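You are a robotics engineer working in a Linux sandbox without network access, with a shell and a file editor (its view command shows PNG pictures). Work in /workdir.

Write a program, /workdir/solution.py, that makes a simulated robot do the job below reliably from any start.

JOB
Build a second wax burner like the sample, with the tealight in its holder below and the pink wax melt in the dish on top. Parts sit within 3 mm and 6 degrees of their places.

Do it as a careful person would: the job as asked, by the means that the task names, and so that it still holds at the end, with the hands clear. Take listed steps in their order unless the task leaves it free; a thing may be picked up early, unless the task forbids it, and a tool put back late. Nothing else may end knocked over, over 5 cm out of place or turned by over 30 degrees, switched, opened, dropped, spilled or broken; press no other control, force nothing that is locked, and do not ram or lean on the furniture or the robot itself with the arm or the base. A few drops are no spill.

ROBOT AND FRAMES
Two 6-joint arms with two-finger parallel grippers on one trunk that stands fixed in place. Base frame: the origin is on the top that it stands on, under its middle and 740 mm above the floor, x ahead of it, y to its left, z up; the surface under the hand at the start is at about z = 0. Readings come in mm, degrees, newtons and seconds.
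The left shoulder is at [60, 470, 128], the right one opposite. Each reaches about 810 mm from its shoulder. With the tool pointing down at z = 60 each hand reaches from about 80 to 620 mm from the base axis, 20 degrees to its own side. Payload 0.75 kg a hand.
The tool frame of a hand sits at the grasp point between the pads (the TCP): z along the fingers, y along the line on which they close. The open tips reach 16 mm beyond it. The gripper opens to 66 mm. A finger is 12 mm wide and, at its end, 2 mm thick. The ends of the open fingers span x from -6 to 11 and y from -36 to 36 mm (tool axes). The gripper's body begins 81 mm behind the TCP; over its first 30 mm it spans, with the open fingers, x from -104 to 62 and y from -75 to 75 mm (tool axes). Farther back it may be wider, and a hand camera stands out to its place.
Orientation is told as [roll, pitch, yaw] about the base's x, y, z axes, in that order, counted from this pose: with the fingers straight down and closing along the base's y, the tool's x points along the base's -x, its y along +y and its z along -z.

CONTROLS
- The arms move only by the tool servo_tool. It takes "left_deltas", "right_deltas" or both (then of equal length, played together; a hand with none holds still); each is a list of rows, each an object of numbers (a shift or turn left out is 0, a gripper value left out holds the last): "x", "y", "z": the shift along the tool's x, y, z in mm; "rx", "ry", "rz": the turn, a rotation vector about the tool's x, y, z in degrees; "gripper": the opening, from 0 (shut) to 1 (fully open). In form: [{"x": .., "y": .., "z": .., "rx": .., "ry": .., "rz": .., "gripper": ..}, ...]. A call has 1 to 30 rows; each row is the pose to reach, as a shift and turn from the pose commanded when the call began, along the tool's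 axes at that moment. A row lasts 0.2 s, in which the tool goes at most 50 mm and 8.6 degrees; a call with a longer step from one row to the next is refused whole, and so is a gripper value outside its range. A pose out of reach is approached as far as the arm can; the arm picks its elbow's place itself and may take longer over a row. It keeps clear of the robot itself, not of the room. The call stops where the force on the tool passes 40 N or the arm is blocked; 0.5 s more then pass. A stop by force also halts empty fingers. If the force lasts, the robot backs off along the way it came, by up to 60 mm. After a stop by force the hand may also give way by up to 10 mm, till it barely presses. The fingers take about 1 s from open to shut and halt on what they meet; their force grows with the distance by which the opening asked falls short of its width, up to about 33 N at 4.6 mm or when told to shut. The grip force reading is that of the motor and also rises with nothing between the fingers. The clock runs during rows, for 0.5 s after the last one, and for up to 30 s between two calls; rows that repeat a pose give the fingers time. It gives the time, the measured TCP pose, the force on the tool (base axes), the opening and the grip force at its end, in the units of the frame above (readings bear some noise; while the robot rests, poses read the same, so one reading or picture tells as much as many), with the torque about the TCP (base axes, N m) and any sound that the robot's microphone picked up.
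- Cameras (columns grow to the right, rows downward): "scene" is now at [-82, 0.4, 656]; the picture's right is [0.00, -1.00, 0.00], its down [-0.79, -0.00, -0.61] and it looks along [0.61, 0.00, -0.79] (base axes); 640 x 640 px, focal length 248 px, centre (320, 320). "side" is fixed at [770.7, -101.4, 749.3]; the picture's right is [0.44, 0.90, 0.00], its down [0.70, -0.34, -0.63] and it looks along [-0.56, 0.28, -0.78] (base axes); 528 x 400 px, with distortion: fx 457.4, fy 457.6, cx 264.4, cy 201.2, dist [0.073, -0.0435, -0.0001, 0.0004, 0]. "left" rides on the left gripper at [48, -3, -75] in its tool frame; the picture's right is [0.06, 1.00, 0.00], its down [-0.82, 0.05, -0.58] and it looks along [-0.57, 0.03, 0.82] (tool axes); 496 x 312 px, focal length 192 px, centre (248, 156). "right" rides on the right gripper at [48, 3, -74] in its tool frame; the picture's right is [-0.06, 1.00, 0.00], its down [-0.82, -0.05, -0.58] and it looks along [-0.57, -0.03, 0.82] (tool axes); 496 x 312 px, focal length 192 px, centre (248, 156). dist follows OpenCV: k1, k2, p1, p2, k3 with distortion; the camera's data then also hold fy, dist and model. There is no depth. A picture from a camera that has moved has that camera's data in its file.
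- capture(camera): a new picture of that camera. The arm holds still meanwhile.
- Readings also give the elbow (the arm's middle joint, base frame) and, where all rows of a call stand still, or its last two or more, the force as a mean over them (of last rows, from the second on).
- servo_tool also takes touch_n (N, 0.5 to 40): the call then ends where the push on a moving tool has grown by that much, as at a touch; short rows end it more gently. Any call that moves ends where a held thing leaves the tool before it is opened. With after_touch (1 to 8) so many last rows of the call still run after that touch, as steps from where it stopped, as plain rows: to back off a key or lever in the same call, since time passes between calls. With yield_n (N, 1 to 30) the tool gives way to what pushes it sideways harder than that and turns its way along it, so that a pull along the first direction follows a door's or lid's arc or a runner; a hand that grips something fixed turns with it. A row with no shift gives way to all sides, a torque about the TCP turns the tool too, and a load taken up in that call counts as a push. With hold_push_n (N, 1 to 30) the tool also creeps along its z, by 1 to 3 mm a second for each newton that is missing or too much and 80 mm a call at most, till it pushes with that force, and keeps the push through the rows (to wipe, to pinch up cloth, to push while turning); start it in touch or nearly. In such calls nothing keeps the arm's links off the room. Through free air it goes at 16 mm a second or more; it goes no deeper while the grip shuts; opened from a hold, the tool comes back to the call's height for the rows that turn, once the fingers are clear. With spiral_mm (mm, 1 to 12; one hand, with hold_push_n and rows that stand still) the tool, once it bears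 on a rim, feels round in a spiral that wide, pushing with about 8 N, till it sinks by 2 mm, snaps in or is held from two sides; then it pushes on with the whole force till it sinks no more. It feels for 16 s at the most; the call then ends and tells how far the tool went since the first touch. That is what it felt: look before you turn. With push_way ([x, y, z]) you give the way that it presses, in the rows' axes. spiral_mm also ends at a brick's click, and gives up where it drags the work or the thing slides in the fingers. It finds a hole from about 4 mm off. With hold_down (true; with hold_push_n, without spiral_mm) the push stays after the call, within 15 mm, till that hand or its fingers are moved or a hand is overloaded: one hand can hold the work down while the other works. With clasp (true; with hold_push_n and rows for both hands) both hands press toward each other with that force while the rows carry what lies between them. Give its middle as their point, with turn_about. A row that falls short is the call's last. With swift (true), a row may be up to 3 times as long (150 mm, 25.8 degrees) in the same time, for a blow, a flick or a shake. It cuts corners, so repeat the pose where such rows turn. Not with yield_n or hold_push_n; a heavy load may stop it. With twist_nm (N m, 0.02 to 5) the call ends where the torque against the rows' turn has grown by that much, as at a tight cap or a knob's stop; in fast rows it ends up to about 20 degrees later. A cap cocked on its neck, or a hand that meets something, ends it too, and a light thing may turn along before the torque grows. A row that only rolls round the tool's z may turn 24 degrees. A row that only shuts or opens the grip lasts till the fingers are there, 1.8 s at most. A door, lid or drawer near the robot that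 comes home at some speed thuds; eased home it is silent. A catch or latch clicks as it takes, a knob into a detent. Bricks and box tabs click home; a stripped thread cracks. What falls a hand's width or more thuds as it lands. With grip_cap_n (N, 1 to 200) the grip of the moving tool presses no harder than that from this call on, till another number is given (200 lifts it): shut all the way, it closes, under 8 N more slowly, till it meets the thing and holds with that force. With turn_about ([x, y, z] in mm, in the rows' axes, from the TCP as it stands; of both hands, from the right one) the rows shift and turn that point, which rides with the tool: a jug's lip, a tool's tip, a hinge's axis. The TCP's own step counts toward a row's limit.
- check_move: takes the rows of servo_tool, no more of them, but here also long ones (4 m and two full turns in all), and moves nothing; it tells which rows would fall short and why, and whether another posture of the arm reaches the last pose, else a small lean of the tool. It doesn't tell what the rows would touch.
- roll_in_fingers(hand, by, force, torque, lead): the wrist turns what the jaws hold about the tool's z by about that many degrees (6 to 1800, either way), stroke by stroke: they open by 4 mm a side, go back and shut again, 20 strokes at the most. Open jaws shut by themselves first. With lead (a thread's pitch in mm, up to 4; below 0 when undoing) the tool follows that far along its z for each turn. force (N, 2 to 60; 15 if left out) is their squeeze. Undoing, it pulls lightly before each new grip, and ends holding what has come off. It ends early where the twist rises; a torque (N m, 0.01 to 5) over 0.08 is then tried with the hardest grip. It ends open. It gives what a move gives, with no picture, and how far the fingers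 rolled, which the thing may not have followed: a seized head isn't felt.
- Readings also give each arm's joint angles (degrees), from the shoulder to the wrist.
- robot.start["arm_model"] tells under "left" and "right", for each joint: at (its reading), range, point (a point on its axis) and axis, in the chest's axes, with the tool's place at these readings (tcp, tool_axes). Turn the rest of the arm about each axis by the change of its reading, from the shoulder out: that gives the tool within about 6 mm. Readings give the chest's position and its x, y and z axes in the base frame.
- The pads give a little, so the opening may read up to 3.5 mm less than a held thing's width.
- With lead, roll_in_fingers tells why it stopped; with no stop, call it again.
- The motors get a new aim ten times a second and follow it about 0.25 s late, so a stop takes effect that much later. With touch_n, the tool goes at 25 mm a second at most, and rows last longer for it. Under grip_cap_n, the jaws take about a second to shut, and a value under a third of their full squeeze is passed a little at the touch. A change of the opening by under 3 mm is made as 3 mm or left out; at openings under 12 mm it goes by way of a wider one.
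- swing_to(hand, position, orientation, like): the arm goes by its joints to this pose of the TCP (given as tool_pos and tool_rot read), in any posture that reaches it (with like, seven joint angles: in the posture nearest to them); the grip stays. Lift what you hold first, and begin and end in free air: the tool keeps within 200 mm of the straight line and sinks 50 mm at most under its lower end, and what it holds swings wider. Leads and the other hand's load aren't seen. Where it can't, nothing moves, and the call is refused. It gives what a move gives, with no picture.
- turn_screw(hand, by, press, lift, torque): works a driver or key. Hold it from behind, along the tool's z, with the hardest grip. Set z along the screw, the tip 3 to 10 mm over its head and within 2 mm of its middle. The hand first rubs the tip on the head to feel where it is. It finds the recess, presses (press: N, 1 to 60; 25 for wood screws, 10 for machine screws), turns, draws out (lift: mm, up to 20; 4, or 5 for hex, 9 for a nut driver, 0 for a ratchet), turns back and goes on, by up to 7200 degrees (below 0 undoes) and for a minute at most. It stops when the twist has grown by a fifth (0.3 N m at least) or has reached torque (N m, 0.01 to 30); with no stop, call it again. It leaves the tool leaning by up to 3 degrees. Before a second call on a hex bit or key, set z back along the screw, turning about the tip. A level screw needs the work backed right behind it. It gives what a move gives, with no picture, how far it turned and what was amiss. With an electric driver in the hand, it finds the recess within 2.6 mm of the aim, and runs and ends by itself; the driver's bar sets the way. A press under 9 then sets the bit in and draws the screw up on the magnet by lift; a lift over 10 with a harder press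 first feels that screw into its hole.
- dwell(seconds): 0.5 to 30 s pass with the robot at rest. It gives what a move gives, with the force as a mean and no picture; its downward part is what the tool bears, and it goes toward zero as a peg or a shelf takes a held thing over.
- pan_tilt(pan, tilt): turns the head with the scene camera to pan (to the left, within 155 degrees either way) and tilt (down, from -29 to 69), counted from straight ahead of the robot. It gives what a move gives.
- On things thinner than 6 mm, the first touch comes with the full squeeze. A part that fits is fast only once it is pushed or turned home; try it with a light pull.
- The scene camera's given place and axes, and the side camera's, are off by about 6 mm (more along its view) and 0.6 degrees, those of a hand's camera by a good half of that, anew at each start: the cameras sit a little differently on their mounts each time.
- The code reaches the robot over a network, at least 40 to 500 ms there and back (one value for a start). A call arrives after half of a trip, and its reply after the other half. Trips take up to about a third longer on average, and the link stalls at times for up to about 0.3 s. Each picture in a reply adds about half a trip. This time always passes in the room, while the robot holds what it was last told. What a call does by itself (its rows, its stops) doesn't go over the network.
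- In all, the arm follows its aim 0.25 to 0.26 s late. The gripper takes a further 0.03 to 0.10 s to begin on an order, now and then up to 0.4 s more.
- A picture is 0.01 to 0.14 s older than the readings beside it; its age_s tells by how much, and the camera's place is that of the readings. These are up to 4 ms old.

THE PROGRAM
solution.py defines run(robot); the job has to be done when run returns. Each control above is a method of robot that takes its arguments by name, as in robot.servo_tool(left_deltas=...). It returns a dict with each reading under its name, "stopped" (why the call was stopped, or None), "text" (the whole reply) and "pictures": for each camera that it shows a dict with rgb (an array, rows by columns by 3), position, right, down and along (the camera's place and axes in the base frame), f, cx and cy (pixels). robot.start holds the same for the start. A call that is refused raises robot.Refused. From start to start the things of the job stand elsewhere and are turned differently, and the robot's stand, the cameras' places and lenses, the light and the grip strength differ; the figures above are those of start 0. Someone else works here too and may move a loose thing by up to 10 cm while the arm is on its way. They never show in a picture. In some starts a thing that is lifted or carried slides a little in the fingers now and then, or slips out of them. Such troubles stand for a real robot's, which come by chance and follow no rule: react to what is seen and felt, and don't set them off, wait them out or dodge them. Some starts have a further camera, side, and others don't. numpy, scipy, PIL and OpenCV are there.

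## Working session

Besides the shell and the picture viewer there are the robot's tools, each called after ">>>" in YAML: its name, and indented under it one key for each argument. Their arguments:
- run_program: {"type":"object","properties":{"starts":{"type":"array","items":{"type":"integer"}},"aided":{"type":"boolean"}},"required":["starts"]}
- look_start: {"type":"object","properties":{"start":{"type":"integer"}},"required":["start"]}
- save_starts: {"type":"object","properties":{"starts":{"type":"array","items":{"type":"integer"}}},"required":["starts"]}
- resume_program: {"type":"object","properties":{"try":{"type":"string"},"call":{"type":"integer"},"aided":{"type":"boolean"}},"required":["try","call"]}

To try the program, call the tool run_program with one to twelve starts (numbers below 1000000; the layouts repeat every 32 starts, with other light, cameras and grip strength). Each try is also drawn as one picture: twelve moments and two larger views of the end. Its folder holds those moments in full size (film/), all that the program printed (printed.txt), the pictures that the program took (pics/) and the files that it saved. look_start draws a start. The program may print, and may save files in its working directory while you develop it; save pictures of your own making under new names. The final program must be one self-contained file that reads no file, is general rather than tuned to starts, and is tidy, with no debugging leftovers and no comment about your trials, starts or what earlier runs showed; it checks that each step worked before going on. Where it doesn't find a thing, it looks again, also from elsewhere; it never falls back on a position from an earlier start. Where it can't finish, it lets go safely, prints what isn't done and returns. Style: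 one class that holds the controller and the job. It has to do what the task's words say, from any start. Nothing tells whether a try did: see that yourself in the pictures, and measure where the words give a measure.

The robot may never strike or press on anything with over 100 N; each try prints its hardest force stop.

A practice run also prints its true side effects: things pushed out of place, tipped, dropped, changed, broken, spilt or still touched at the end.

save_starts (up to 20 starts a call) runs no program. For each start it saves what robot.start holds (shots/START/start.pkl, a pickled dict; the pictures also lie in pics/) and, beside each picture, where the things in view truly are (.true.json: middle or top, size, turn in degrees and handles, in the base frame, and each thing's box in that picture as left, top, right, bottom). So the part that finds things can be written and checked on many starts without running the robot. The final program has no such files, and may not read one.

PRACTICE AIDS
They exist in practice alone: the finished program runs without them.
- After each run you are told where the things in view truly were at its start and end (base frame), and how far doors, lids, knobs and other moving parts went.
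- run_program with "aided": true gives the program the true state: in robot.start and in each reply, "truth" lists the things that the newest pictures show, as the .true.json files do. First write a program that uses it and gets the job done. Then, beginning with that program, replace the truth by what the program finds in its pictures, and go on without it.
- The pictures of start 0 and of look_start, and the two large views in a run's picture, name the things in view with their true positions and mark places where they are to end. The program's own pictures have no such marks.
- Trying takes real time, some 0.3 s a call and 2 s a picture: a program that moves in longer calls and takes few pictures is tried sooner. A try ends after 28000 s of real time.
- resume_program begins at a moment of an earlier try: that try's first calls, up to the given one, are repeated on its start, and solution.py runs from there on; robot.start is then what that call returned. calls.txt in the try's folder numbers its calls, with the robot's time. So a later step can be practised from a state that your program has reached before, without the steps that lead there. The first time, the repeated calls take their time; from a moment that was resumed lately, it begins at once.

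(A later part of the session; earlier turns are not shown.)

```bash
cd /workdir; cat src/a_shapes.py
```

```text
"""Builds a wax burner like the sample on the kit board.

The head camera finds the board and the loose parts. The hand cameras fit the edges of
known shapes, which tells where the hand truly is, where each part lies and how it sits
in the fingers. Poses are 4 x 4 matrices in the board's frame (origin on the table under
its middle, x toward the sample, z up). Units are mm, degrees and newtons.
"""
from copy import copy
from itertools import chain as chained, product
from types import SimpleNamespace as Record

import cv2
import numpy as np
from scipy.spatial.transform import Rotation

UP = np.array([0.0, 0, 1])
DOWN = np.diag([-1.0, 1, -1, 1])


# ---------------------------------------------------------------- poses

def frame(shift=(0, 0, 0), turn=(0, 0, 0)):
    pose = np.eye(4)
    pose[:3, :3] = cv2.Rodrigues(np.radians(np.array(turn, float)))[0]
    pose[:3, 3] = shift
    return pose


def inverse(pose):
    return np.linalg.inv(pose)


def carry(pose, points):
    return np.asarray(points) @ pose[:3, :3].T + pose[:3, 3]


def nudge(pose, step):
    """The pose shifted by step[:3] and turned about its own origin by step[3:]."""
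    moved = frame(turn=step[3:]) @ pose
    moved[:3, 3] = pose[:3, 3] + step[:3]
    return moved


def raised(pose, height):
    return frame(UP * height) @ pose


def gap(start, end):
    """The step that nudges start onto end."""
    turn = Rotation.from_matrix(end[:3, :3] @ start[:3, :3].T).as_rotvec(degrees=True)
    return np.r_[end[:3, 3] - start[:3, 3], turn]


def length(vectors):
    return np.linalg.norm(vectors, axis=-1)


def unit(vectors):
    return vectors / np.maximum(length(vectors), 1e-9)[..., None]


def angle_between(a, b):
    return np.degrees(np.arccos(np.clip(unit(a) @ unit(b), -1, 1)))


def aligned(pose, axis):
    """The pose turned the shortest way so that its z lies along axis."""
    turn = unit(np.cross(pose[:3, 2], axis)) * angle_between(pose[:3, 2], axis)
    return nudge(pose, np.r_[0, 0, 0, turn])


def tipped(tilt, bearing):
    """A pose whose z is tilted toward a bearing while its y stays level."""
    return frame(turn=(0, 0, bearing)) @ frame(turn=(0, tilt, 0))


def tilt_of(pose):
    return angle_between(pose[:3, 2], UP)


def spokes(count):
    angles = (np.arange(count) + 0.5) * 2 * np.pi / count
    return np.c_[np.cos(angles), np.sin(angles), np.zeros(count)]


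def ramp(value, zero, one):
    return np.clip((value - zero) / (one - zero), 0, 1)


# ---------------------------------------------------------------- shapes

# A cue is a mix of red, green and blue that is higher on a surface than beside it.
# Any change of colour will do for a surface that mirrors.
MIRROR = (0, 0, 0)
TEAL, WOOD, BRASS, GOLD = (-1, 0.5, 0.5), (1, -0.2, -0.2), (0.4, 0.4, -1), (1, 0.7, -0.7)
WHITE, PINK, BRIGHT, DARK = (0.2, 0.5, 1), (1, -1, 0.6), (1, 1, 1), (-1, -1, -1)


def edge_rows(points, along, outward, cue, facing=-1):
    """Edge samples: point, direction, way off the surface, cue, least turn to the eye."""
    rows = np.zeros((len(points), 13))
    rows[:, :3], rows[:, 3:6], rows[:, 6:9] = points, along, outward
    rows[:, 9:12], rows[:, 12] = unit(np.array(cue, float)), facing
    return rows


def hoop(radius, height, cue, count, outward=1, facing=-1, centre=(0, 0)):
    radial = spokes(count)
    points = radial * radius + [*centre, height]
    return edge_rows(points, np.cross(UP, radial), radial * outward, cue, facing)


def stroke(start, end, outward, cue, count):
    start, end = np.array(start, float), np.array(end, float)
    points = start + np.outer((np.arange(count) + 0.5) / count, end - start)
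    return edge_rows(points, unit(end - start), outward, cue)


def rectangle(centre, half, cue, spacing):
    rows = []
    for side, (across, along) in product((-1, 1), (np.eye(3)[:2], np.eye(3)[1::-1])):
        middle, reach = centre + side * across * (across[:2] @ half), along * (along[:2] @ half)
        rows.append(stroke(middle - reach, middle + reach, side * across, cue,
                           int(2 * length(reach) / spacing)))
    return np.vstack(rows)


def shape(edges=(), tubes=(), flanks=(), swell=0.2, tint=None, face=None, pitch=None):
    """Tubes (inner and outer radius, bottom, top) give the solid; flanks are cylinders
    (radius, bottom, top, cue) whose outline shows. Swell is by how much its edges may
    seem to lie outside or inside. Tint is its colour between the two radii of face.
    Pitch is the turn after which it looks the same (None: any)."""
    return Record(edges=np.vstack([np.zeros((0, 13)), *edges]), tubes=tubes, flanks=flanks,
                  radius=max((tube[1] for tube in tubes), default=0),
                  height=max((tube[3] for tube in tubes), default=0),
                  swell=swell, tint=tint, face=face, pitch=pitch)


def holes(radius, height):
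    return [hoop(radius, height, BRIGHT, 14, -1, centre=hole) for hole in HOLES]


BOARD_HALF, BOARD_TOP = np.array([300.0, 105]), 9.0
BASE_AT, RING_AT, SAMPLE_AT = (0, 38, 9), (-142, 35, 18), (228, 40, 9)
LEGS_AT = [(112, y, 14) for y in (-35, 15, 65)]
HOLES = [(42 * np.cos(a), 42 * np.sin(a)) for a in np.radians([90, 210, 330])]

# What is fixed on the board, as middle of the top and half sizes: the rack, the ring's
# three rails and the label.
FITTINGS = [((112, 15, 26.2), (13, 68)), ((-178.5, 5, 18), (3, 23)), ((-105.5, 5, 18), (3, 23)),
            ((-142, 73.3, 18), (16, 3)), ((-233, -92, 9), (56, 8))]

RIM = rectangle(UP * BOARD_TOP, BOARD_HALF, TEAL, 5)
BOARD = shape([RIM, *(rectangle(*fitting, WOOD, 4) for fitting in FITTINGS)], swell=0)
BASE = shape(
    [hoop(55.8, 18, WOOD, 100), hoop(25.7, 18, BRIGHT, 40, -1), *holes(4.85, 17.7)],
    [(0, 56, 0, 13), (24.6, 56, 13, 18)], swell=0.1, tint='wood', face=(8, 52), pitch=120)
RING = shape(
    [hoop(54.9, 9.6, MIRROR, 100), hoop(26.8, 8.7, MIRROR, 50, -1), *holes(5.7, 10)],
    [(26.3, 55, 0, 10)], tint='wood', face=(30, 52), pitch=120)
LEG = shape(
    [hoop(6.3, 12, MIRROR, 20, facing=0.1), hoop(6.5, 92, MIRROR, 20), hoop(3.1, 103, GOLD, 14)],
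    [(0, 3.7, 0, 12), (0, 6.5, 12, 92), (0, 3.4, 92, 103)],
    [(6.3, 12, 92, MIRROR), (3.7, 93, 102, MIRROR)], tint='brass')
HOLDER = shape(
    [hoop(24.1, 16.8, GOLD, 60), hoop(20.9, 17.4, GOLD, 40, -1, 0.1),
     hoop(24, 0, BRASS, 40, facing=0.25)],
    [(0, 24, 0, 4), (20.3, 24, 4, 17.8)], tint='gold', face=(0, 23))
TEALIGHT = shape(
    [hoop(19.1, 15.9, WHITE, 60), hoop(19, 0, MIRROR, 40, facing=0.25)],
    [(0, 19, 0, 16)], [(19, 0, 16, MIRROR)], swell=0.35, tint='white', face=(0, 17))
DISH = shape(
    [hoop(28.9, 25.9, WHITE, 70), hoop(25.6, 25.9, WHITE, 50, -1)],
    [(0, 25.5, 0, 4), (22, 25.5, 4, 10), (25, 29, 10, 26)], tint='white', face=(0, 28))
MELT = shape(
    [hoop(19.3, 18, PINK, 60), hoop(16.6, 0, MIRROR, 40, facing=0.35)],
    [(0, 16.6, 0, 12), (0, 19.5, 12, 18)], swell=0.35, tint='pink', face=(0, 17))

# One finger's outline in the tool frame, y counted outward from its pad: the far and
# near corners of the tip, two points up the outer side, and one up the inner side.
FINGER = np.array([(-1.1, 0, 16.1), (8.7, 0.36, 17), (14.7, 14.7, -14), (15.5, 24, -24),
                   (-32.6, 8.7, -70)])


def finger_outline(width, side):
    return (FINGER + [0, width / 2, 0]) * [1, side, 1]


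def fingers(width):
    rows = []
    for side in (-1, 1):
        far, near, outer, _, inner = finger_outline(width, side)
        rows += [stroke(far, near, (0, -side, 1), DARK, 7)[1:-1],
                 stroke(near, outer, (1, 0, 1), DARK, 24)[2:],
                 stroke(far, inner, (0, -side, 0), DARK, 36)[2:25]]
    return shape(rows, swell=0)


def thing(name, form, pose, spread=None):
    """Something in the scene. Spread is the doubt about its pose (None: it is fixed).
    While it is held, its pose is counted from the tool. What is built in moves as one."""
    return Record(name=name, shape=form, pose=pose, spread=spread, held=False, built=False,
                  match=0.0, seen=0, swell=0.0)


def outline(form, eye):
    """A shape's edge samples as seen from eye, which is given in the shape's own frame."""
    rows = [form.edges]
    distance = max(length(eye[:2]), 1e-6)
    bearing = np.arctan2(eye[1], eye[0])
    for (radius, bottom, top, cue), side in product(form.flanks, (-1, 1)):
        if distance > 2 * radius:
            angle = bearing + side * np.arccos(radius / distance)
            outward = np.array([np.cos(angle), np.sin(angle), 0])
            rows.append(stroke(outward * radius + UP * bottom, outward * radius + UP * top,
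                               outward, cue, int((top - bottom) / 3)))
    return np.vstack(rows)


def hidden(form, pose, points, eye, margin):
    """Which of the points the shape, grown by margin, hides from eye."""
    start, eye = carry(inverse(pose), points), carry(inverse(pose), eye)
    way = unit(eye - start)
    far = length(eye - start)
    climb = np.where(np.abs(way[:, 2]) < 1e-6, 1e-6, way[:, 2])
    nearest = -(start[:, :2] * way[:, :2]).sum(1) / np.maximum((way[:, :2] ** 2).sum(1), 1e-9)
    covered = np.zeros(len(points), bool)
    for inner, outer, bottom, top in form.tubes:
        ends = np.sort((np.array([[bottom], [top]]) - start[:, 2]) / climb, 0)
        enter, leave = np.maximum(ends[0], 3.0), np.minimum(ends[1], far)
        spots = np.stack([enter, leave, np.clip(nearest, enter, leave)])
        radii = length(start[:, :2] + spots[..., None] * way[:, :2])
        covered |= (enter < leave) & (radii[2] < outer + margin) & (radii.max(0) > inner - margin)
    return covered


def board_edge(point):
    """How far a point lies outside the board (below 0: inside), and the way outward."""
    beyond = np.abs(point[:2]) - BOARD_HALF
    way = np.maximum(beyond, 0) if beyond.max() > 0 else np.eye(2)[beyond.argmax()]
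    return beyond @ unit(way), np.r_[unit(way) * np.sign(point[:2]), 0]


def middle_of(form, pose):
    return carry(pose, UP * form.height / 2)


def rested(form, pose):
    """The pose of a loose part that stands flat, lies on its side, or leans from the board
    down to the table."""
    tilt, ground = tilt_of(pose), ground_under(middle_of(form, pose))
    if tilt < 7:
        return raised(aligned(pose, UP), ground - pose[2, 3])
    if abs(tilt - 90) < 3:
        return raised(aligned(pose, pose[:3, 2] * [1, 1, 0]), ground + form.radius - pose[2, 3])
    return raised(pose, form.tubes[0][1] * np.sin(np.radians(tilt)) - pose[2, 3])


def misfit(form, pose):
    """By how much a part at rest in this pose would miss the board's edge or cut into it."""
    beyond, foot = board_edge(pose[:3, 3])[0], form.tubes[0][1]
    if tilt_of(pose) > 7:
        return abs(pose[2, 3] + beyond * np.tan(np.radians(tilt_of(pose))) - BOARD_TOP)
    return max(beyond if pose[2, 3] > BOARD_TOP / 2 else foot - beyond, 0)


def clearance(form, pose, cloud):
    """Least distance from a shape to a cloud of points and to the ground."""
    points = carry(inverse(pose), cloud)
    radial, height, least = length(points[:, :2]), points[:, 2], 99
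    for inner, outer, bottom, top in form.tubes:
        sides = [radial - outer, inner - radial if inner else -radial - 99, bottom - height, height - top]
        rims = carry(pose, np.vstack([spokes(18) * outer + UP * end for end in (bottom, top)]))
        least = min(least, np.max(sides, 0).min(initial=99), (rims[:, 2] - ground_under(rims)).min())
    return least


def unrest(form, pose, cloud):
    """By how much a part in this pose cuts into things, hovers, or is free to topple."""
    middle, hinge = frame(middle_of(form, pose)), unit(np.cross(UP, pose[:3, 2]))
    rocked = [middle @ frame(turn=hinge * side) @ inverse(middle) @ pose for side in (-6, 6)]
    return (max(-clearance(form, pose, cloud) - 2, 0)
            + max(*(clearance(form, pose, cloud) - 1 for pose in rocked), 0))


def come_to_rest(form, turn, eye, point, cloud):
    """The pose, turned so, with its middle as far along the ray through point as it can be
    while it sinks from above without cutting into anything."""
    way = (point - eye) / (eye[2] - point[2])
    cloud = cloud[length(np.cross(cloud - eye, unit(way))) < form.radius + form.height / 2 + 10]
    sunk = max(eye[2] - 190, 45)
    while True:
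        pose = frame(eye + way * sunk) @ turn @ frame(-UP * form.height / 2)
        room = clearance(form, pose, cloud)
        if room < 0.4:
            return pose
        sunk += room / length(way)


def ground_under(points, margin=0):
    return BOARD_TOP * (np.abs(points[..., :2]) < BOARD_HALF + margin).all(-1)
```

```bash
cd /workdir; cat src/b_vision.py src/c_arm.py
```

```text
# ---------------------------------------------------------------- pictures

def camera_pose(picture):
    pose = frame(picture['position'])
    axes = np.array([picture['right'], picture['down'], picture['along']]).T
    pose[:3, :3] = Rotation.from_matrix(axes).as_matrix()
    return pose


def make_view(picture, tool, mount, doubt, width=None):
    """A picture with the pose of what carries the camera and the covariance of that pose.
    For a hand's camera, width is the opening, and the fingers are masked."""
    rgb = np.array(picture['rgb'], np.float32)
    view = Record(rgb=rgb, f=picture['f'], centre=np.array([picture['cx'], picture['cy']]) - 0.5,
                  tool=tool, mount=mount, doubt=doubt, width=width, tints=None,
                  masked=np.ones(rgb.shape[:2], np.uint8))
    view.masked[3:-3, 3:-3] = 0
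    for side in (-1, 1) if width is not None else ():
        corners = finger_outline(width, side)
        corners = np.vstack([corners[:4], corners[3:] + [0, 120 * side, 0], corners[4:]])
        polygon = [project(view, carry(tool, corners))[0].round().astype(np.int32)]
        cv2.fillPoly(view.masked, polygon, 2)
        cv2.polylines(view.masked, polygon, True, 2, 5)
    return view


def eye_of(view):
    return (view.tool @ view.mount)[:3, 3]


def pose_in(view, body):
    return view.tool @ body.pose if body.held else body.pose


def project(view, points):
    """Pixels of the points, and the points in the camera's frame."""
    local = carry(inverse(view.tool @ view.mount), points)
    return local[..., :2] / np.maximum(local[..., 2:], 5) * view.f + view.centre, local


def sample(image, pixels, outside=0, method=cv2.INTER_LINEAR):
    grid = np.clip(pixels, -99, 9999).astype(np.float32).reshape(len(pixels), -1, 2)
    values = cv2.remap(image, grid, None, method, borderValue=outside)
    return values.reshape(pixels.shape[:-1] + image.shape[2:])


def in_sight(view, points):
    """Whether the points lie in the picture and not behind a finger."""
    pixels, local = project(view, points)
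    masked = sample(view.masked, pixels, 1, cv2.INTER_NEAREST)
    clear = masked == 0
    if view.width is not None:
        held = carry(inverse(view.tool), points)
        clear |= (masked == 2) & (np.abs(held[..., 1]) < view.width / 2 + 2) & (held[..., 2] < 10)
    return clear & (local[..., 2] > 20)


def tints(view):
    """For each colour, how well each pixel fits it, judged against the table's hue."""
    if view.tints is None:
        smooth = cv2.GaussianBlur(view.rgb, (0, 0), 0.6)
        logs = np.log(smooth + 10)
        red, blue, light = logs[..., 0] - logs[..., 1], logs[..., 2] - logs[..., 1], smooth.max(2)
        table = (np.abs(red - 0.17) < 0.13) & (np.abs(blue + 0.33) < 0.2) & (light > 130)
        if table.sum() > 2000:
            red, blue = red + 0.17 - np.median(red[table]), blue - 0.3 - np.median(blue[table])
        brass = ramp(blue, -0.52, -0.75) * ramp(red + 0.45 * blue, 0.15, 0.05) * ramp(light, 35, 60)
        view.tints = {
            'table': ramp(np.abs(red - 0.17), 0.16, 0.1) * ramp(np.abs(blue + 0.3), 0.2, 0.12),
            'teal': ramp(red, -0.1, -0.22) * ramp(light, 30, 60),
            'pink': ramp(red, 0.12, 0.25) * ramp(blue, -0.03, 0.08) * ramp(light, 60, 110),
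            'gold': ramp(blue, -0.36, -0.55) * ramp(red, 0.5, 0.4) * ramp(light, 70, 110),
            'brass': cv2.morphologyEx(brass, cv2.MORPH_CLOSE, np.ones((7, 7))),
            'wood': ramp(red, 0.2, 0.29) * ramp(blue, 0.05, -0.03) * ramp(blue, -0.6, -0.45),
            'white': (ramp(blue, -0.25, -0.15) * ramp(red, -0.17, -0.08) * ramp(red, 0.24, 0.16)
                      * ramp(light, 70, 110))}
    return view.tints


def visible_edges(view, bodies, screens):
    """The bodies' edge samples that neither they nor the screens hide, and whose each is."""
    eye = eye_of(view)
    rows, owners = [], []
    for index, body in enumerate(bodies):
        pose = pose_in(view, body)
        own = outline(body.shape, carry(inverse(pose), eye))
        own[:, :9] = (own[:, :9].reshape(-1, 3) @ pose[:3, :3].T).reshape(-1, 9)
        own[:, :3] += pose[:3, 3]
        rows.append(own)
        owners += [index] * len(own)
    rows, owners = np.vstack(rows), np.array(owners)
    keep = in_sight(view, rows[:, :3])
    keep &= (rows[:, 6:9] * unit(eye - rows[:, :3])).sum(1) > rows[:, 12]
    rows, owners = rows[keep], owners[keep]
    for index, body in enumerate([*bodies, *screens]):
        margin = np.where(owners == index, -0.4, 1.2)
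        keep = ~hidden(body.shape, pose_in(view, body), rows[:, :3], eye, margin)
        rows, owners = rows[keep], owners[keep]
    return rows, owners


def edge_motion(view, bodies, rows, owners):
    """Pixels and normals of edge samples, and how far each moves along its normal as
    the camera is nudged (first six columns) and the bodies are nudged and swell (seven each)."""
    points = rows[:, :3]
    pixels, local = project(view, points)
    along = unit(project(view, points + 0.1 * rows[:, 3:6])[0] - pixels)
    normals = along[:, ::-1] * [1, -1]
    outward = ((project(view, points + 0.1 * rows[:, 6:9])[0] - pixels) * normals).sum(1) / 0.1
    normals *= np.sign(outward)[:, None]
    pull = np.c_[normals, -(normals * local[:, :2]).sum(1) / local[:, 2]] * view.f / local[:, 2:]
    pull = pull @ (view.tool @ view.mount)[:3, :3].T
    motion = np.zeros((len(rows), 6 + 7 * len(bodies)))
    for index, body in enumerate(bodies):
        own = owners == index
        twist = np.radians(np.cross(points[own] - pose_in(view, body)[:3, 3], pull[own]))
        axes = view.tool[:3, :3] if body.held else np.eye(3)
        motion[own, 7 * index + 6:7 * index + 13] = np.c_[pull[own] @ axes, twist @ axes,
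                                                          np.abs(outward[own])]
        if not body.held:
            twist = np.radians(np.cross(points[own] - view.tool[:3, 3], pull[own]))
            motion[own, :6] = -np.c_[pull[own], twist]
    return pixels, normals, motion


def edge_candidates(view, pixels, normals, cues, reach):
    """Offsets and strengths of the steps in colour across each edge sample."""
    offsets = np.arange(-reach - 1.25, reach + 1.3, 0.5)
    lines = pixels[:, None] + normals[:, None] * offsets[:, None]
    colours = sample(view.rgb, lines, method=cv2.INTER_CUBIC)
    steps = colours[:, :-3] - colours[:, 3:]
    slope = np.where(cues.any(1)[:, None], (steps * cues[:, None]).sum(2), length(steps) - 4)
    before, peak, after = slope[:, :-2], slope[:, 1:-1], slope[:, 2:]
    between = 0.25 * (before - after) / np.minimum(before - 2 * peak + after, -1e-3)
    strength = np.maximum(peak - 4, 0) / (np.abs(peak) + 20) * (peak >= before) * (peak > after)
    masked = sample(view.masked, lines, 1, cv2.INTER_NEAREST)[:, 2:-3]
    strength *= (masked == 0) | (masked == masked[:, masked.shape[1] // 2, None])
    return offsets[2:-3] + 0.25 + np.clip(between, -0.25, 0.25), strength


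def joint_doubt(view, bodies, sway):
    """The covariance of all that is fitted. Sway is the doubt about x, y and turn
    that the built-in bodies share."""
    spreads = [np.r_[np.zeros(6) if body.spread is None else body.spread,
                     0.1 if body.held else body.shape.swell] for body in bodies]
    doubt = np.diag(np.concatenate([np.zeros(6), *spreads]) ** 2 + 1e-6)
    doubt[:6, :6] += view.doubt
    shared = np.zeros((len(doubt), 3))
    built = [index for index, body in enumerate(bodies) if body.built]
    for index in built:
        x, y = np.radians((bodies[index].pose - bodies[built[0]].pose)[:2, 3])
        shared[7 * index + np.array([6, 7, 11])] = [[1, 0, -y], [0, 1, x], [0, 0, 1]]
    return doubt + (shared * sway) @ (shared * sway).T


def fit(view, bodies, screens=(), breadth=0.8, sway=(1, 1, 0.7)):
    """Moves copies of the view and the bodies, within their doubt, till the bodies' edges
    lie on the picture's. Each body gets the count of its visible samples (seen) and the
    share of them that met an edge (match). What is held keeps the swell that it had."""
    start, starts = view.tool, [body.pose for body in bodies]
    view, bodies = copy(view), [copy(body) for body in bodies]
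    prior = joint_doubt(view, bodies, sway)
    stiffness = np.linalg.inv(prior)
    state, information = np.zeros(len(prior)), stiffness
    swells = np.array([body.swell * body.held for body in bodies])
    for stage in breadth * np.array([1, 0.4, 0.16, 0.06, 0.02]):
        rows, owners = visible_edges(view, bodies, screens)
        met = np.zeros(len(rows), bool)
        if not len(rows):
            break
        rows[:, :3] += rows[:, 6:9] * (swells + state[12::7])[owners, None]
        pixels, normals, motion = edge_motion(view, bodies, rows, owners)
        blur = np.minimum(stage * np.sqrt(((motion @ prior) * motion).sum(1)), 14)
        offsets, strength = edge_candidates(view, pixels, normals, rows[:, 9:12],
                                            np.ceil(2.5 * blur.max() + 2))
        step = np.zeros(len(state))
        for share in (1, 0.8, 0.63, 0.5):
            variance = (share * blur) ** 2 + 0.7
            apart = offsets - (motion @ step)[:, None]
            votes = strength * np.exp(-apart ** 2 / (2 * variance[:, None]))
            total = votes.sum(1) + 1e-9
            weighted = motion.T * total / (total + 0.08) / variance
            information = weighted @ motion + stiffness
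            step = np.linalg.solve(
                information, weighted @ ((votes * offsets).sum(1) / total) - stiffness @ state)
        met = (strength * (np.abs(apart) < 1.1)).max(1) > 0.1
        state += step
        view.tool = nudge(start, state[:6])
        for body, pose, own in zip(bodies, starts, state[6:].reshape(-1, 7)):
            body.pose = nudge(pose, own[:6])
            body.swell = body.swell if body.held else own[6]
    view.doubt = np.linalg.inv(information)[:6, :6]
    view.hits, view.samples = met.sum(), len(met)
    for index, body in enumerate(bodies):
        body.seen = (owners == index).sum()
        body.match = met[owners == index].sum() / max(body.seen, 1)
    return view, bodies


def best_fit(view, bodies, screens):
    """The best of several fits that begin at different places and search more or less widely."""
    best = fit(view, bodies, screens)
    still = np.zeros(6)
    tries = [(still, 0.3, 1), (still, 2.5, 1), (still, 0.8, 5)]
    tries += [(1.2 * side * step, 0.5, 1) for step in np.linalg.cholesky(view.doubt).T
              for side in (-1, 1) if length(step[:3]) + 3 * length(step[3:]) > 2]
    for step, breadth, sway in tries:
        start = copy(view)
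        start.tool = nudge(view.tool, step)
        other = fit(start, bodies, screens, breadth, sway)
        if other[0].hits > 1.015 * best[0].hits + 3:
            best = other
    return best


def mount_error(picture, mount, width):
    """How far a hand's camera sits from its given place, by the outline of the fingers."""
    view = make_view(picture, mount, np.eye(4), np.diag(np.square([3.5, 3, 4.5, 0.3, 0.3, 0.3])))
    view.rgb = np.maximum(view.rgb, 50)
    return gap(mount, best_fit(view, [thing('fingers', fingers(width), np.eye(4))], [])[0].tool)


def ground_grid(corner, size, cell, height):
    x, y = np.meshgrid(*(c + np.arange(0, s, cell) for c, s in zip(corner, size)), indexing='ij')
    return np.stack([x, y, np.full_like(x, height)], -1)


def board_guesses(view):
    """Poses of the board that would explain the large teal patches of a view."""
    cell = 3.0
    grid = ground_grid((-300, -800), (1200, 1600), cell, BOARD_TOP)
    teal = (sample(tints(view)['teal'], project(view, grid)[0]) > 0.5) & in_sight(view, grid)
    teal = cv2.morphologyEx(teal.astype(np.uint8), cv2.MORPH_OPEN, np.ones((3, 3)))
    count, labels = cv2.connectedComponents(cv2.dilate(teal, np.ones((9, 9))))
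    for label in range(1, count):
        points = grid[(labels == label) & (teal > 0)][:, :2].astype(np.float32)
        if len(points) * cell ** 2 > 20000:
            centre, size, yaw = cv2.minAreaRect(points)
            yaw += 90 * (size[1] > size[0])
            spare = (2 * BOARD_HALF[0] - max(size)) / 2
            for flip, shift in product((0, 180), (0, spare, -spare) if abs(spare) > 10 else (0,)):
                yield frame((*centre, 0), (0, 0, yaw + flip)) @ frame((shift, 0, 0))


def blobs(view, form, count):
    """Points where a patch of the shape's colour and size shows, the likeliest first."""
    cell = 2.0
    grid = ground_grid((-560, -360), (1060, 720), cell, form.height + BOARD_TOP / 2)
    shown = in_sight(view, grid).astype(np.float32)
    colour = sample(tints(view)[form.tint], project(view, grid)[0]) * shown
    span = np.arange(-(form.radius + 12) // cell, (form.radius + 12) // cell + 1) * cell
    span -= span.mean()
    radius = np.hypot(span[:, None], span)

    def mean_over(inner, outer):
        kernel = ((radius >= inner) & (radius <= outer)).astype(np.float32)
        area = np.maximum(cv2.filter2D(shown, -1, kernel), 0.7 * kernel.sum())
        return cv2.filter2D(colour, -1, kernel) / area

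    response = (mean_over(*form.face) + mean_over(0.75 * form.radius, form.radius)
                - 1.2 * mean_over(form.radius + 4, form.radius + 11))
    for _ in range(count):
        best = np.unravel_index(response.argmax(), response.shape)
        if response[best] < 0.25:
            return
        yield grid[best]
        response[length(grid - grid[best]) < form.radius] = 0


def rods(view, known):
    """Middles and turns of a leg that would explain the brass which known bodies do not:
    for each of the largest patches, standing, and the likeliest for several tilts."""
    eye, brass = eye_of(view), tints(view)['brass'] * (view.masked == 0)
    rows, columns = np.nonzero(brass > 0.25)
    rays = np.c_[(np.c_[columns, rows] - view.centre) / view.f, np.ones(len(rows))]
    rays = rays @ (view.tool @ view.mount)[:3, :3].T
    feet = eye + rays * eye[2] / np.maximum(-rays[:, 2:], 0.05)
    far = length(feet - eye)
    free = (np.abs(feet[:, :2]) < BOARD_HALF + [160, 320]).all(1) & (far < 2 * eye[2])
    for body in known:
        if body.shape.tint in ('brass', 'gold'):
            free &= ~hidden(body.shape, pose_in(view, body), feet, eye, 0.012 * eye[2])
    brass[rows[~free], columns[~free]] = 0
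    labels = cv2.connectedComponents((brass > 0.25).astype(np.uint8))[1][rows, columns]
    sizes = np.bincount(labels, free, 1)
    for label in np.argsort(-sizes)[:min((sizes > 12).sum(), 4)]:
        patch = np.flatnonzero(labels == label)
        top = feet[patch[far[patch] >= np.quantile(far[patch], 0.85)]].mean(0)
        yield eye + (top - eye) * (1 - (BOARD_TOP + LEG.height) / eye[2]) - UP * LEG.height / 2, frame()
        for tilt in (45, 65, 78, 90, 102, 115, 135):
            turns = np.array([tipped(tilt, bearing) for bearing in range(0, 180, 5)])
            height = 20 + 50 * abs(turns[0, 2, 2])
            middles = eye + (feet[patch[::len(patch) // 300 + 1]] - eye) * (1 - height / eye[2])
            marks = turns[:, None, :3, 2] * np.arange(-63, 64, 6)[:, None]
            pixels = project(view, middles[:, None, None] + marks)[0]
            response = sample(brass, pixels) @ np.r_[-1, -1, np.ones(18), -1, -1]
            spot, turn = np.unravel_index(response.argmax(), response.shape)
            if response[spot, turn] > 6:
                for shift in (0, 8, -8) if tilt == 90 else (0,):
                    yield middles[spot] + shift * turns[turn, :3, 2], turns[turn]


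def colour_share(view, body, screens):
    """How much of a body's top, or of a leg's shaft, has the body's colour where in sight."""
    form, pose = body.shape, pose_in(view, body)
    if form is LEG:
        marks = np.outer(np.arange(14, 92, 2), UP)
    else:
        marks = np.vstack([spokes(16) * r + UP * form.height for r in np.linspace(*form.face, 5)[1:]])
    points = carry(pose, marks)
    shown = in_sight(view, points)
    for screen in screens:
        shown &= ~hidden(screen.shape, pose_in(view, screen), points, eye_of(view), 1)
    colour = sample(tints(view)[form.tint], project(view, points)[0])
    return min((colour * shown).sum() / max(shown.sum(), 20) * (2 if form is LEG else 1), 1)


def bare(view, spot, radius):
    """Whether a view shows nothing but table and board round a spot."""
    points = spot + np.vstack([spokes(24) * r for r in np.linspace(5, radius, 8)])
    ground = np.maximum(tints(view)['table'], tints(view)['teal'])
    return sample(ground, project(view, points)[0]).mean() > 0.85


# ---------------------------------------------------------------- arms

JOINTS = [0, 1, 3, 4, 5, 6]
OPEN = 66.0
PAD = np.array([3.5, 0, 12])
EASY_POSTURE = np.array([0.0, 20, 90, 0, 70, 0])
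JOINT_SLACK = np.array([0.33, 0.55, 0.4, 0.15, 0.15, 0.33])
SCATTER = np.array([0.07, 0.12, 0.22, 0.1, 0.2, 0.1])
# An arm's readings are off by a turn of each joint, a shift and turn of the room, a shift
# that rides with the tool, and a little play, which changes as the arm moves.
PLAY = np.array([0.7, 0.7, 0.7, 0.17, 0.17, 0.17])
ERROR_SPREAD = np.r_[0.8, 0.2, 0.35, 3.2, 1.9, 2.2, 10, 10, 2.5, 0.2, 0.2, 0.7, 2, 2, 3.5, PLAY]


def make_arm(name, start):
    model = start['arm_model'][name]
    root, home = frame(start['chest position']), frame(model['tcp'])
    root[:3, :3] = Rotation.from_matrix(np.transpose(start['chest axes'])).as_matrix()
    home[:3, :3] = Rotation.from_matrix(np.transpose(model['tool_axes'])).as_matrix()
    zero, axes, pivots, limits = (np.array(model[key], float)[JOINTS]
                                  for key in ('at', 'axis', 'point', 'range'))
    limits += [2, -2]
    limits[2, 0] = 16
    return Record(name=name, root=root, home=home, zero=zero, axes=unit(axes), pivots=pivots,
                  limits=limits, joints=zero, order=zero, width=OPEN,
                  slack=np.c_[np.zeros(6), JOINT_SLACK],
                  slack_doubt=np.array([np.diag([0.5, 0.3 * s]) ** 2 for s in JOINT_SLACK]),
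                  error=0 * ERROR_SPREAD, error_doubt=np.diag(ERROR_SPREAD ** 2), seen_at=zero,
                  mount=None, calibrated=False, load=None, parked=False)


def chain(arm, joints):
    """The tool's pose as the motors would read it, and its Jacobian."""
    pose, axes, pivots = arm.root, np.zeros((6, 3)), np.zeros((6, 3))
    for index, (axis, pivot) in enumerate(zip(arm.axes, arm.pivots)):
        axes[index], pivots[index] = pose[:3, :3] @ axis, carry(pose, pivot)
        link = frame(turn=axis * (joints[index] - arm.zero[index]))
        link[:3, 3] = pivot - link[:3, :3] @ pivot
        pose = pose @ link
    pose = pose @ arm.home
    return pose, np.c_[np.radians(np.cross(axes, pose[:3, 3] - pivots)), axes].T


def error_map(pose, jacobian):
    room = np.eye(6)
    room[:3, 3:] = np.radians(np.cross(pose[:3, 3], np.eye(3)))
    return np.hstack([jacobian, room, np.vstack([pose[:3, :3], np.zeros((3, 3))]), np.eye(6)])


def tool_at(arm, joints=None):
    """Where the tool truly is, by all that the pictures have told."""
    pose, jacobian = chain(arm, arm.joints if joints is None else joints)
    return nudge(pose, error_map(pose, jacobian) @ arm.error)


def shoulder_of(arm):
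    return carry(arm.root, arm.pivots[1])


def shoulder_to_wrist(arm, tool):
    return carry(tool @ inverse(arm.home), arm.pivots[4]) - shoulder_of(arm)


def within_reach(arm, tool):
    longest = length(arm.pivots[[2, 4]] - arm.pivots[[1, 2]]).sum()
    return length(shoulder_to_wrist(arm, tool)) < longest + 25


def solve(arm, target, seed=None, as_read=False):
    """The joint angles that bring the tool to target, or None."""
    if not within_reach(arm, target):
        return None
    if seed is None:
        out = shoulder_to_wrist(arm, target) @ arm.root[:3, :3]
        seed = EASY_POSTURE - np.eye(6)[0] * np.degrees(np.arctan2(out[1], out[0]))
        pose = chain(arm, seed)[0]
        roll = gap(pose, aligned(target, pose[:3, 2]))[3:] @ pose[:3, 2]
        seed[5] = roll * np.sign(arm.axes[5] @ arm.home[:3, 2])
    joints = np.array(seed)
    for _ in range(16):
        pose, jacobian = chain(arm, joints)
        miss = gap(pose if as_read else nudge(pose, error_map(pose, jacobian) @ arm.error), target)
        if np.abs(miss).max() < 0.01:
            return joints
        step = np.linalg.lstsq(jacobian, miss, rcond=1e-4)[0]
        joints = joints + step * min(1, 25 / np.abs(step).max())
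        if not as_read:
            joints = np.clip(joints, *arm.limits.T)
    return None


def strain(arm, joints):
    """A cost that grows toward a stretched elbow and a wrist bent or rolled far."""
    if joints is None or joints[2] < 30 or joints[4] > arm.limits[4, 1] - 4 or abs(joints[5]) > 160:
        return np.inf
    return (0.7 * max(55 - joints[2], 0) + max(joints[4] - 112, 0) + 0.5 * max(30 - joints[4], 0)
            + 0.08 * abs(joints[5]) + 0.1 * abs(joints[3]))


def backed(tool, distance):
    return tool @ frame((0, 0, -distance))


def hand_clearance(tool, width, cloud):
    """Least distance from the hand to a cloud of points."""
    x, y, z = carry(inverse(tool), cloud[length(cloud - carry(tool, (0, 0, -90))) < 190]).T
    y, up = np.abs(y), 16 - z
    out = y - width / 2
    solids = [(-up, -out, 0.89 * (out - 2.5 - 0.5 * up), x - 10 - 0.2 * up,
               0.93 * (-4 - 0.38 * up - x), out - 42),
              (45 - up, -out, out - 42, x - 22, -30 - x),
              (97 - up, up - 140, np.abs(x) - 33, y - 76),
              (97 - up, up - 165, x, -105 - x, y - 26),
              (79 - up, up - 135, 30 - x, x - 64, y - 17),
              (97 - up, np.hypot(x, y) - 52)]
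    return min(np.max(sides, 0).min(initial=99) for sides in solids)


def hand_corners(tool, width):
    half = width / 2 + 2
    corners = [(-2, half, 16), (9, half, 17), (22, half + 40, -29), (-30, half + 40, -29),
               (70, 20, -58), (38, 82, -76), (-38, 82, -76), (-111, 30, -76)]
    return carry(tool, np.vstack([corners, np.multiply(corners, [1, -1, 1])]))


def skin(tubes, spacing=6):
    """Points on the walls and tops of tubes."""
    points = [np.zeros((0, 3))]
    for inner, outer, bottom, top in tubes:
        hoops = [(outer, z) for z in np.arange(top, bottom, -spacing)]
        hoops += [(radius, top) for radius in np.arange(inner, outer, 1.5 * spacing)]
        points += [spokes(int(6.3 * r / spacing) + 1) * r + UP * z for r, z in hoops]
    return np.vstack(points)


def slab(centre, half):
    low, high = np.subtract(centre[:2], half), np.add(centre[:2], half)
    return np.array([(*spot, centre[2]) for spot in product(
        *(np.linspace(a, b, int((b - a) / 6) + 2) for a, b in zip(low, high)))])


SIGN = ((228, -42, 29), (45, 10))
FURNITURE = np.vstack([RIM[:, :3], *(slab(*block) for block in (*FITTINGS[:4], SIGN))])
HEAD_POST = skin([(0, 50, 0, 45), (0, 24, 45, 420)], 10)
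ARM_FOOT = skin([(0, 115, 0, 25), (0, 65, 25, 170)], 10)
```

```bash
cd /workdir; cat src/d_job.py
```

```text
# ---------------------------------------------------------------- the job

# Doubt about a part's pose (three shifts, three turns) in different situations.
AT_REST = np.array([0.8, 0.8, 0, 0, 0, 0.6])
ROUGH = np.array([5, 5, 0, 0, 0, 6])
LEANING = np.array([1.5, 1.5, 0.5, 2.5, 2.5, 0.1])
UPRIGHT = np.array([0.3, 0.3, 0, 0.4, 0.4, 0])
SEATED = np.array([0.3, 0.3, 0, 0, 0, 0.1])
IN_SEAT = np.array([1.2, 1.2, 0.3, 0.3, 0.3, 1])
LET_GO = np.array([2, 2, 1.5, 2.5, 2.5, 2])
IN_HAND = np.array([1.2, 0.6, 1, 0.7, 1, 1])
SLID = np.array([4, 1, 4, 2, 10, 3])
MOST_STEPS = 16


class BurnerBuilder:
    """Controls both arms and builds the burner part by part."""

    def __init__(self, robot):
        self.robot = robot
        self.arms = [make_arm(name, robot.start) for name in ('left', 'right')]
        self.room, self.overview = np.eye(4), None
        self.take_readings(robot.start)
        for arm in self.arms:
            camera = camera_pose(robot.start['pictures'][arm.name])
            arm.mount = inverse(chain(arm, arm.joints)[0]) @ camera
        self.board = thing('board', BOARD, frame())
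        sample = [(BASE, (0, 0, 0)), (RING, (0, 0, 98)), (DISH, (0, 0, 96)), (MELT, (0, 0, 100))]
        sample += [(HOLDER, (0, 0, 13)), (TEALIGHT, (0, 0, 17))]
        sample += [(LEG, (*hole, 6)) for hole in HOLES]
        self.sample = [thing('sample', form, frame(np.add(SAMPLE_AT, at))) for form, at in sample]

        self.base = base = self.part('base', BASE, at=BASE_AT)
        base.built, base.spread = True, np.zeros(6)
        holder = self.part('holder', HOLDER, base, (0, 0, 13), depth=5, span=48, tips=(7, 11))
        tealight = self.part('tealight', TEALIGHT, holder, (0, 0, 4), depth=14, span=38,
                             tips=(8, 10.5), squeeze=18)
        legs = [self.part(f'leg {index + 1}', LEG, base, (*hole, 6), at, depth=12, span=13,
                          tips=(57, 78), spread=UPRIGHT)
                for index, (hole, at) in enumerate(zip(HOLES, LEGS_AT[::-1]))]
        ring = self.part('ring', RING, base, (0, 0, 98), RING_AT, depth=11, span=28.7,
                         tips=(-3, 2), dip=20, fuss=1.5, after=[tealight, *legs])
        dish = self.part('dish', DISH, ring, (0, 0, -2), depth=12, span=58, tips=(14.5,))
        melt = self.part('melt', MELT, dish, (0, 0, 4), depth=22, span=38, tips=(10.5,),
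                         squeeze=6, dip=3, fuss=3)
        self.parts = [holder, tealight, *legs, ring, dish, melt]

    @staticmethod
    def part(name, form, host=None, seat=(0, 0, 0), at=None, **traits):
        """A part that goes depth deep into its seat on host, after certain others. The fingers
        take it where it is span wide, with squeeze, their tips at one of the heights in tips.
        They may dip that far below the seat's rim. Fuss is the cost of leaning the hand there."""
        part = thing(name, form, at and frame(at), AT_REST)
        vars(part).update(host=host, seat=frame(seat), after=[], squeeze=200, dip=-1, fuss=0,
                          sighted=at is not None, not_at=[], steps=0, source=None, goal=None,
                          grasp=None, hold=None, failed=[])
        vars(part).update(traits)
        return part

    # ------------------------------------------------------------ moving

    def take_readings(self, reply):
        """Takes the joint angles from the tool's pose, which reads finer than they do."""
        for arm in self.arms:
            pose = frame(reply[arm.name + '_tool_pos'])
            angles = reply[arm.name + '_tool_rot']
            pose[:3, :3] = Rotation.from_euler('xyz', angles, degrees=True).as_matrix()
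            coarse = np.array(reply[arm.name + '_joint angles'])[JOINTS]
            fine = solve(arm, self.room @ pose @ DOWN, coarse, as_read=True)
            arm.joints = coarse if fine is None or np.abs(fine - coarse).max() > 2 else fine
            arm.width = reply[arm.name + '_width']

    def send(self, arm, orders, width=None, **options):
        """Plays joint orders as tool rows. Returns why the robot stopped early, or None."""
        for first in range(0, len(orders), 30):
            origin = inverse(chain(arm, arm.order)[0])
            rows = []
            for order in orders[first:first + 30]:
                step = gap(np.eye(4), origin @ chain(arm, order)[0])
                rows.append(dict(zip(('x', 'y', 'z', 'rx', 'ry', 'rz'), step.tolist())))
                if width is not None:
                    rows[-1]['gripper'] = float(np.clip(width / OPEN, 0, 1))
            reply = self.robot.servo_tool(**{arm.name + '_deltas': rows}, **options)
            self.take_readings(reply)
            arm.order = order
            if reply['stopped']:
                arm.order = arm.joints + arm.slack[:, 0]
                arm.slack_doubt[:, 0, 0] += 1
                return reply['stopped']
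        return None

    def follow(self, arm, path, width=None, free=True):
        """Moves through joint angles, ordering each joint beyond its aim by the lag that
        friction gives it. After a move through free air that lag is learned anew, and it is
        taken back out of the order so that the joints do not creep on."""
        start, last, order = arm.joints, arm.joints, arm.order
        heading, orders = np.zeros(6), []
        for joints in path:
            moving = np.abs(joints - last) > 0.05
            heading = np.where(moving, np.sign(joints - last), heading)
            last = np.where(moving, joints, last)
            aim = joints + arm.slack[:, 0] + arm.slack[:, 1] * heading
            stride = gap(chain(arm, order)[0], chain(arm, aim)[0])
            pieces = int(max(length(stride[:3]) / 46, length(stride[3:]) / 8)) + 1
            orders += list(np.linspace(order, aim, pieces + 1)[1:])
            order = aim
        arm.parked = False
        stopped = self.send(arm, [*orders, order, order - free * arm.slack[:, 1] * heading], width)
        self.feel_load(arm)
        if stopped:
            raise RuntimeError(f'the {arm.name} arm was stopped: {stopped}')
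        for index in np.flatnonzero(heading * free):
            doubt, probe = arm.slack_doubt[index], np.array([1, heading[index]])
            doubt[0, 0] += 0.03 ** 2 + (0.004 * np.abs(arm.joints - start).sum()) ** 2
            gain = doubt @ probe / (probe @ doubt @ probe + SCATTER[index] ** 2)
            arm.slack[index] += gain * (order[index] - arm.joints[index] - probe @ arm.slack[index])
            doubt -= np.outer(gain, probe @ doubt)

    def line(self, arm, target, stride=12, width=None, free=True):
        """Moves the tool straight to target, stride mm a row, and ends gently."""
        start = tool_at(arm)
        step = gap(start, target)
        rows = int(max(length(step[:3]) / stride, length(step[3:]) / 4)) + 1
        path = [arm.joints]
        for share in np.r_[np.arange(1, rows), rows - 0.3, rows] / rows:
            path.append(solve(arm, nudge(start, step * share), path[-1]))
            if path[-1] is None:
                raise RuntimeError(f'the {arm.name} arm does not reach')
        self.follow(arm, path[1:], width, free)

    def settle(self, arm, target, tolerance, point=PAD, tries=3):
        """Goes to target and corrects till this point of the tool is near enough."""
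        for _ in range(tries):
            self.line(arm, target)
            miss = carry(tool_at(arm), point) - carry(target, point)
            if length(miss * [1, 1, 0.5]) < tolerance:
                break

    def grip(self, arm, width, squeeze=200):
        """Sets the opening while the arm holds still."""
        self.send(arm, [arm.order] * (5 if width < 1 else 2), width, grip_cap_n=squeeze)

    def obstacles(self, without=()):
        clouds = [FURNITURE, carry(self.room, HEAD_POST)]
        clouds += [ARM_FOOT + shoulder_of(arm) * [1, 1, 0] for arm in self.arms]
        for body in [self.base, *self.sample, *self.parts]:
            if body.pose is not None and not body.held and not any(body is b for b in without):
                clouds.append(carry(body.pose, skin(body.shape.tubes)))
        return np.vstack(clouds)

    @staticmethod
    def room_round(arm, tool, cloud):
        """Least distance from the hand and its load to the cloud and the ground."""
        corners = hand_corners(tool, arm.width)
        least = hand_clearance(tool, arm.width, cloud)
        if arm.load is not None:
            least = min(least, clearance(arm.load.shape, tool @ arm.load.pose, cloud))
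        return min(least, (corners[:, 2] - ground_under(corners)).min())

    @staticmethod
    def lifted(arm, joints, height):
        """The posture raised to height, drawn toward the shoulder as far as that needs."""
        tool = tool_at(arm, joints)
        if tool[2, 3] >= height:
            return joints
        inward = unit((shoulder_of(arm) - tool[:3, 3]) * [1, 1, 0])
        for pull in range(0, 160, 20):
            found = solve(arm, frame(inward * pull + UP * (height - tool[2, 3])) @ tool, joints)
            if found is not None and found[2] > 26:
                return found
        return joints

    @staticmethod
    def sweep(arm, stations):
        """Joint angles along the stations, spaced for brisk rows with soft starts and ends."""
        times = [0.0]
        for start, end in zip(stations, stations[1:]):
            poses = [chain(arm, joints)[0] for joints in np.linspace(start, end, 5)]
            steps = np.array([gap(a, b) for a, b in zip(poses, poses[1:])])
            rows = np.maximum(length(steps[:, :3]) / 22, length(steps[:, 3:]) / 4.8).sum()
            times.append(times[-1] + rows + 1e-6)
        share = np.linspace(0, 1, int(times[-1]) + 3)[1:]
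        eased = times[-1] * share ** 2 * (3 - 2 * share)
        return np.array([np.interp(eased, times, joint) for joint in np.transpose(stations)]).T

    def travel(self, arm, target, width=None):
        """Goes to target by the lowest way that keeps clear of everything."""
        self.clear_view(arm)
        self.pass_over(arm, target, width)

    def pass_over(self, arm, target, width=None, lowest=0):
        goal = solve(arm, target)
        if goal is None:
            raise RuntimeError(f'the {arm.name} arm does not reach')
        cloud = self.obstacles()
        ends = [self.room_round(arm, tool, cloud) for tool in (tool_at(arm), target)]
        best = None
        for height in np.unique(np.maximum([0, 90, 115, 140, 165, 190, 215, 240, 270], lowest)):
            path = self.sweep(arm, [arm.joints, self.lifted(arm, arm.joints, height),
                                    self.lifted(arm, goal, height), goal])
            spare = 99
            for joints in path:
                tool = tool_at(arm, joints)
                wanted = min(25, *(room - 3 + 0.15 * length((tool - end)[:2, 3])
                                   for room, end in zip(ends, (tool_at(arm), target))))
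                spare = min(spare, self.room_round(arm, tool, cloud) - wanted)
            if best is None or spare > best[0]:
                best = spare, path
            if spare >= 0:
                break
        self.follow(arm, best[1], width)

    def clear_view(self, but=None):
        for arm in self.arms:
            if arm is not but and not arm.parked:
                self.park(arm)

    def park(self, arm):
        """Takes a hand out to its own side, clear of the work and of the head's view."""
        shoulder = carry(inverse(self.room), shoulder_of(arm))
        aside = self.room @ frame((shoulder[0] + 270, shoulder[1], 260)) @ DOWN
        self.pass_over(arm, aside, lowest=190)
        arm.parked = True
```

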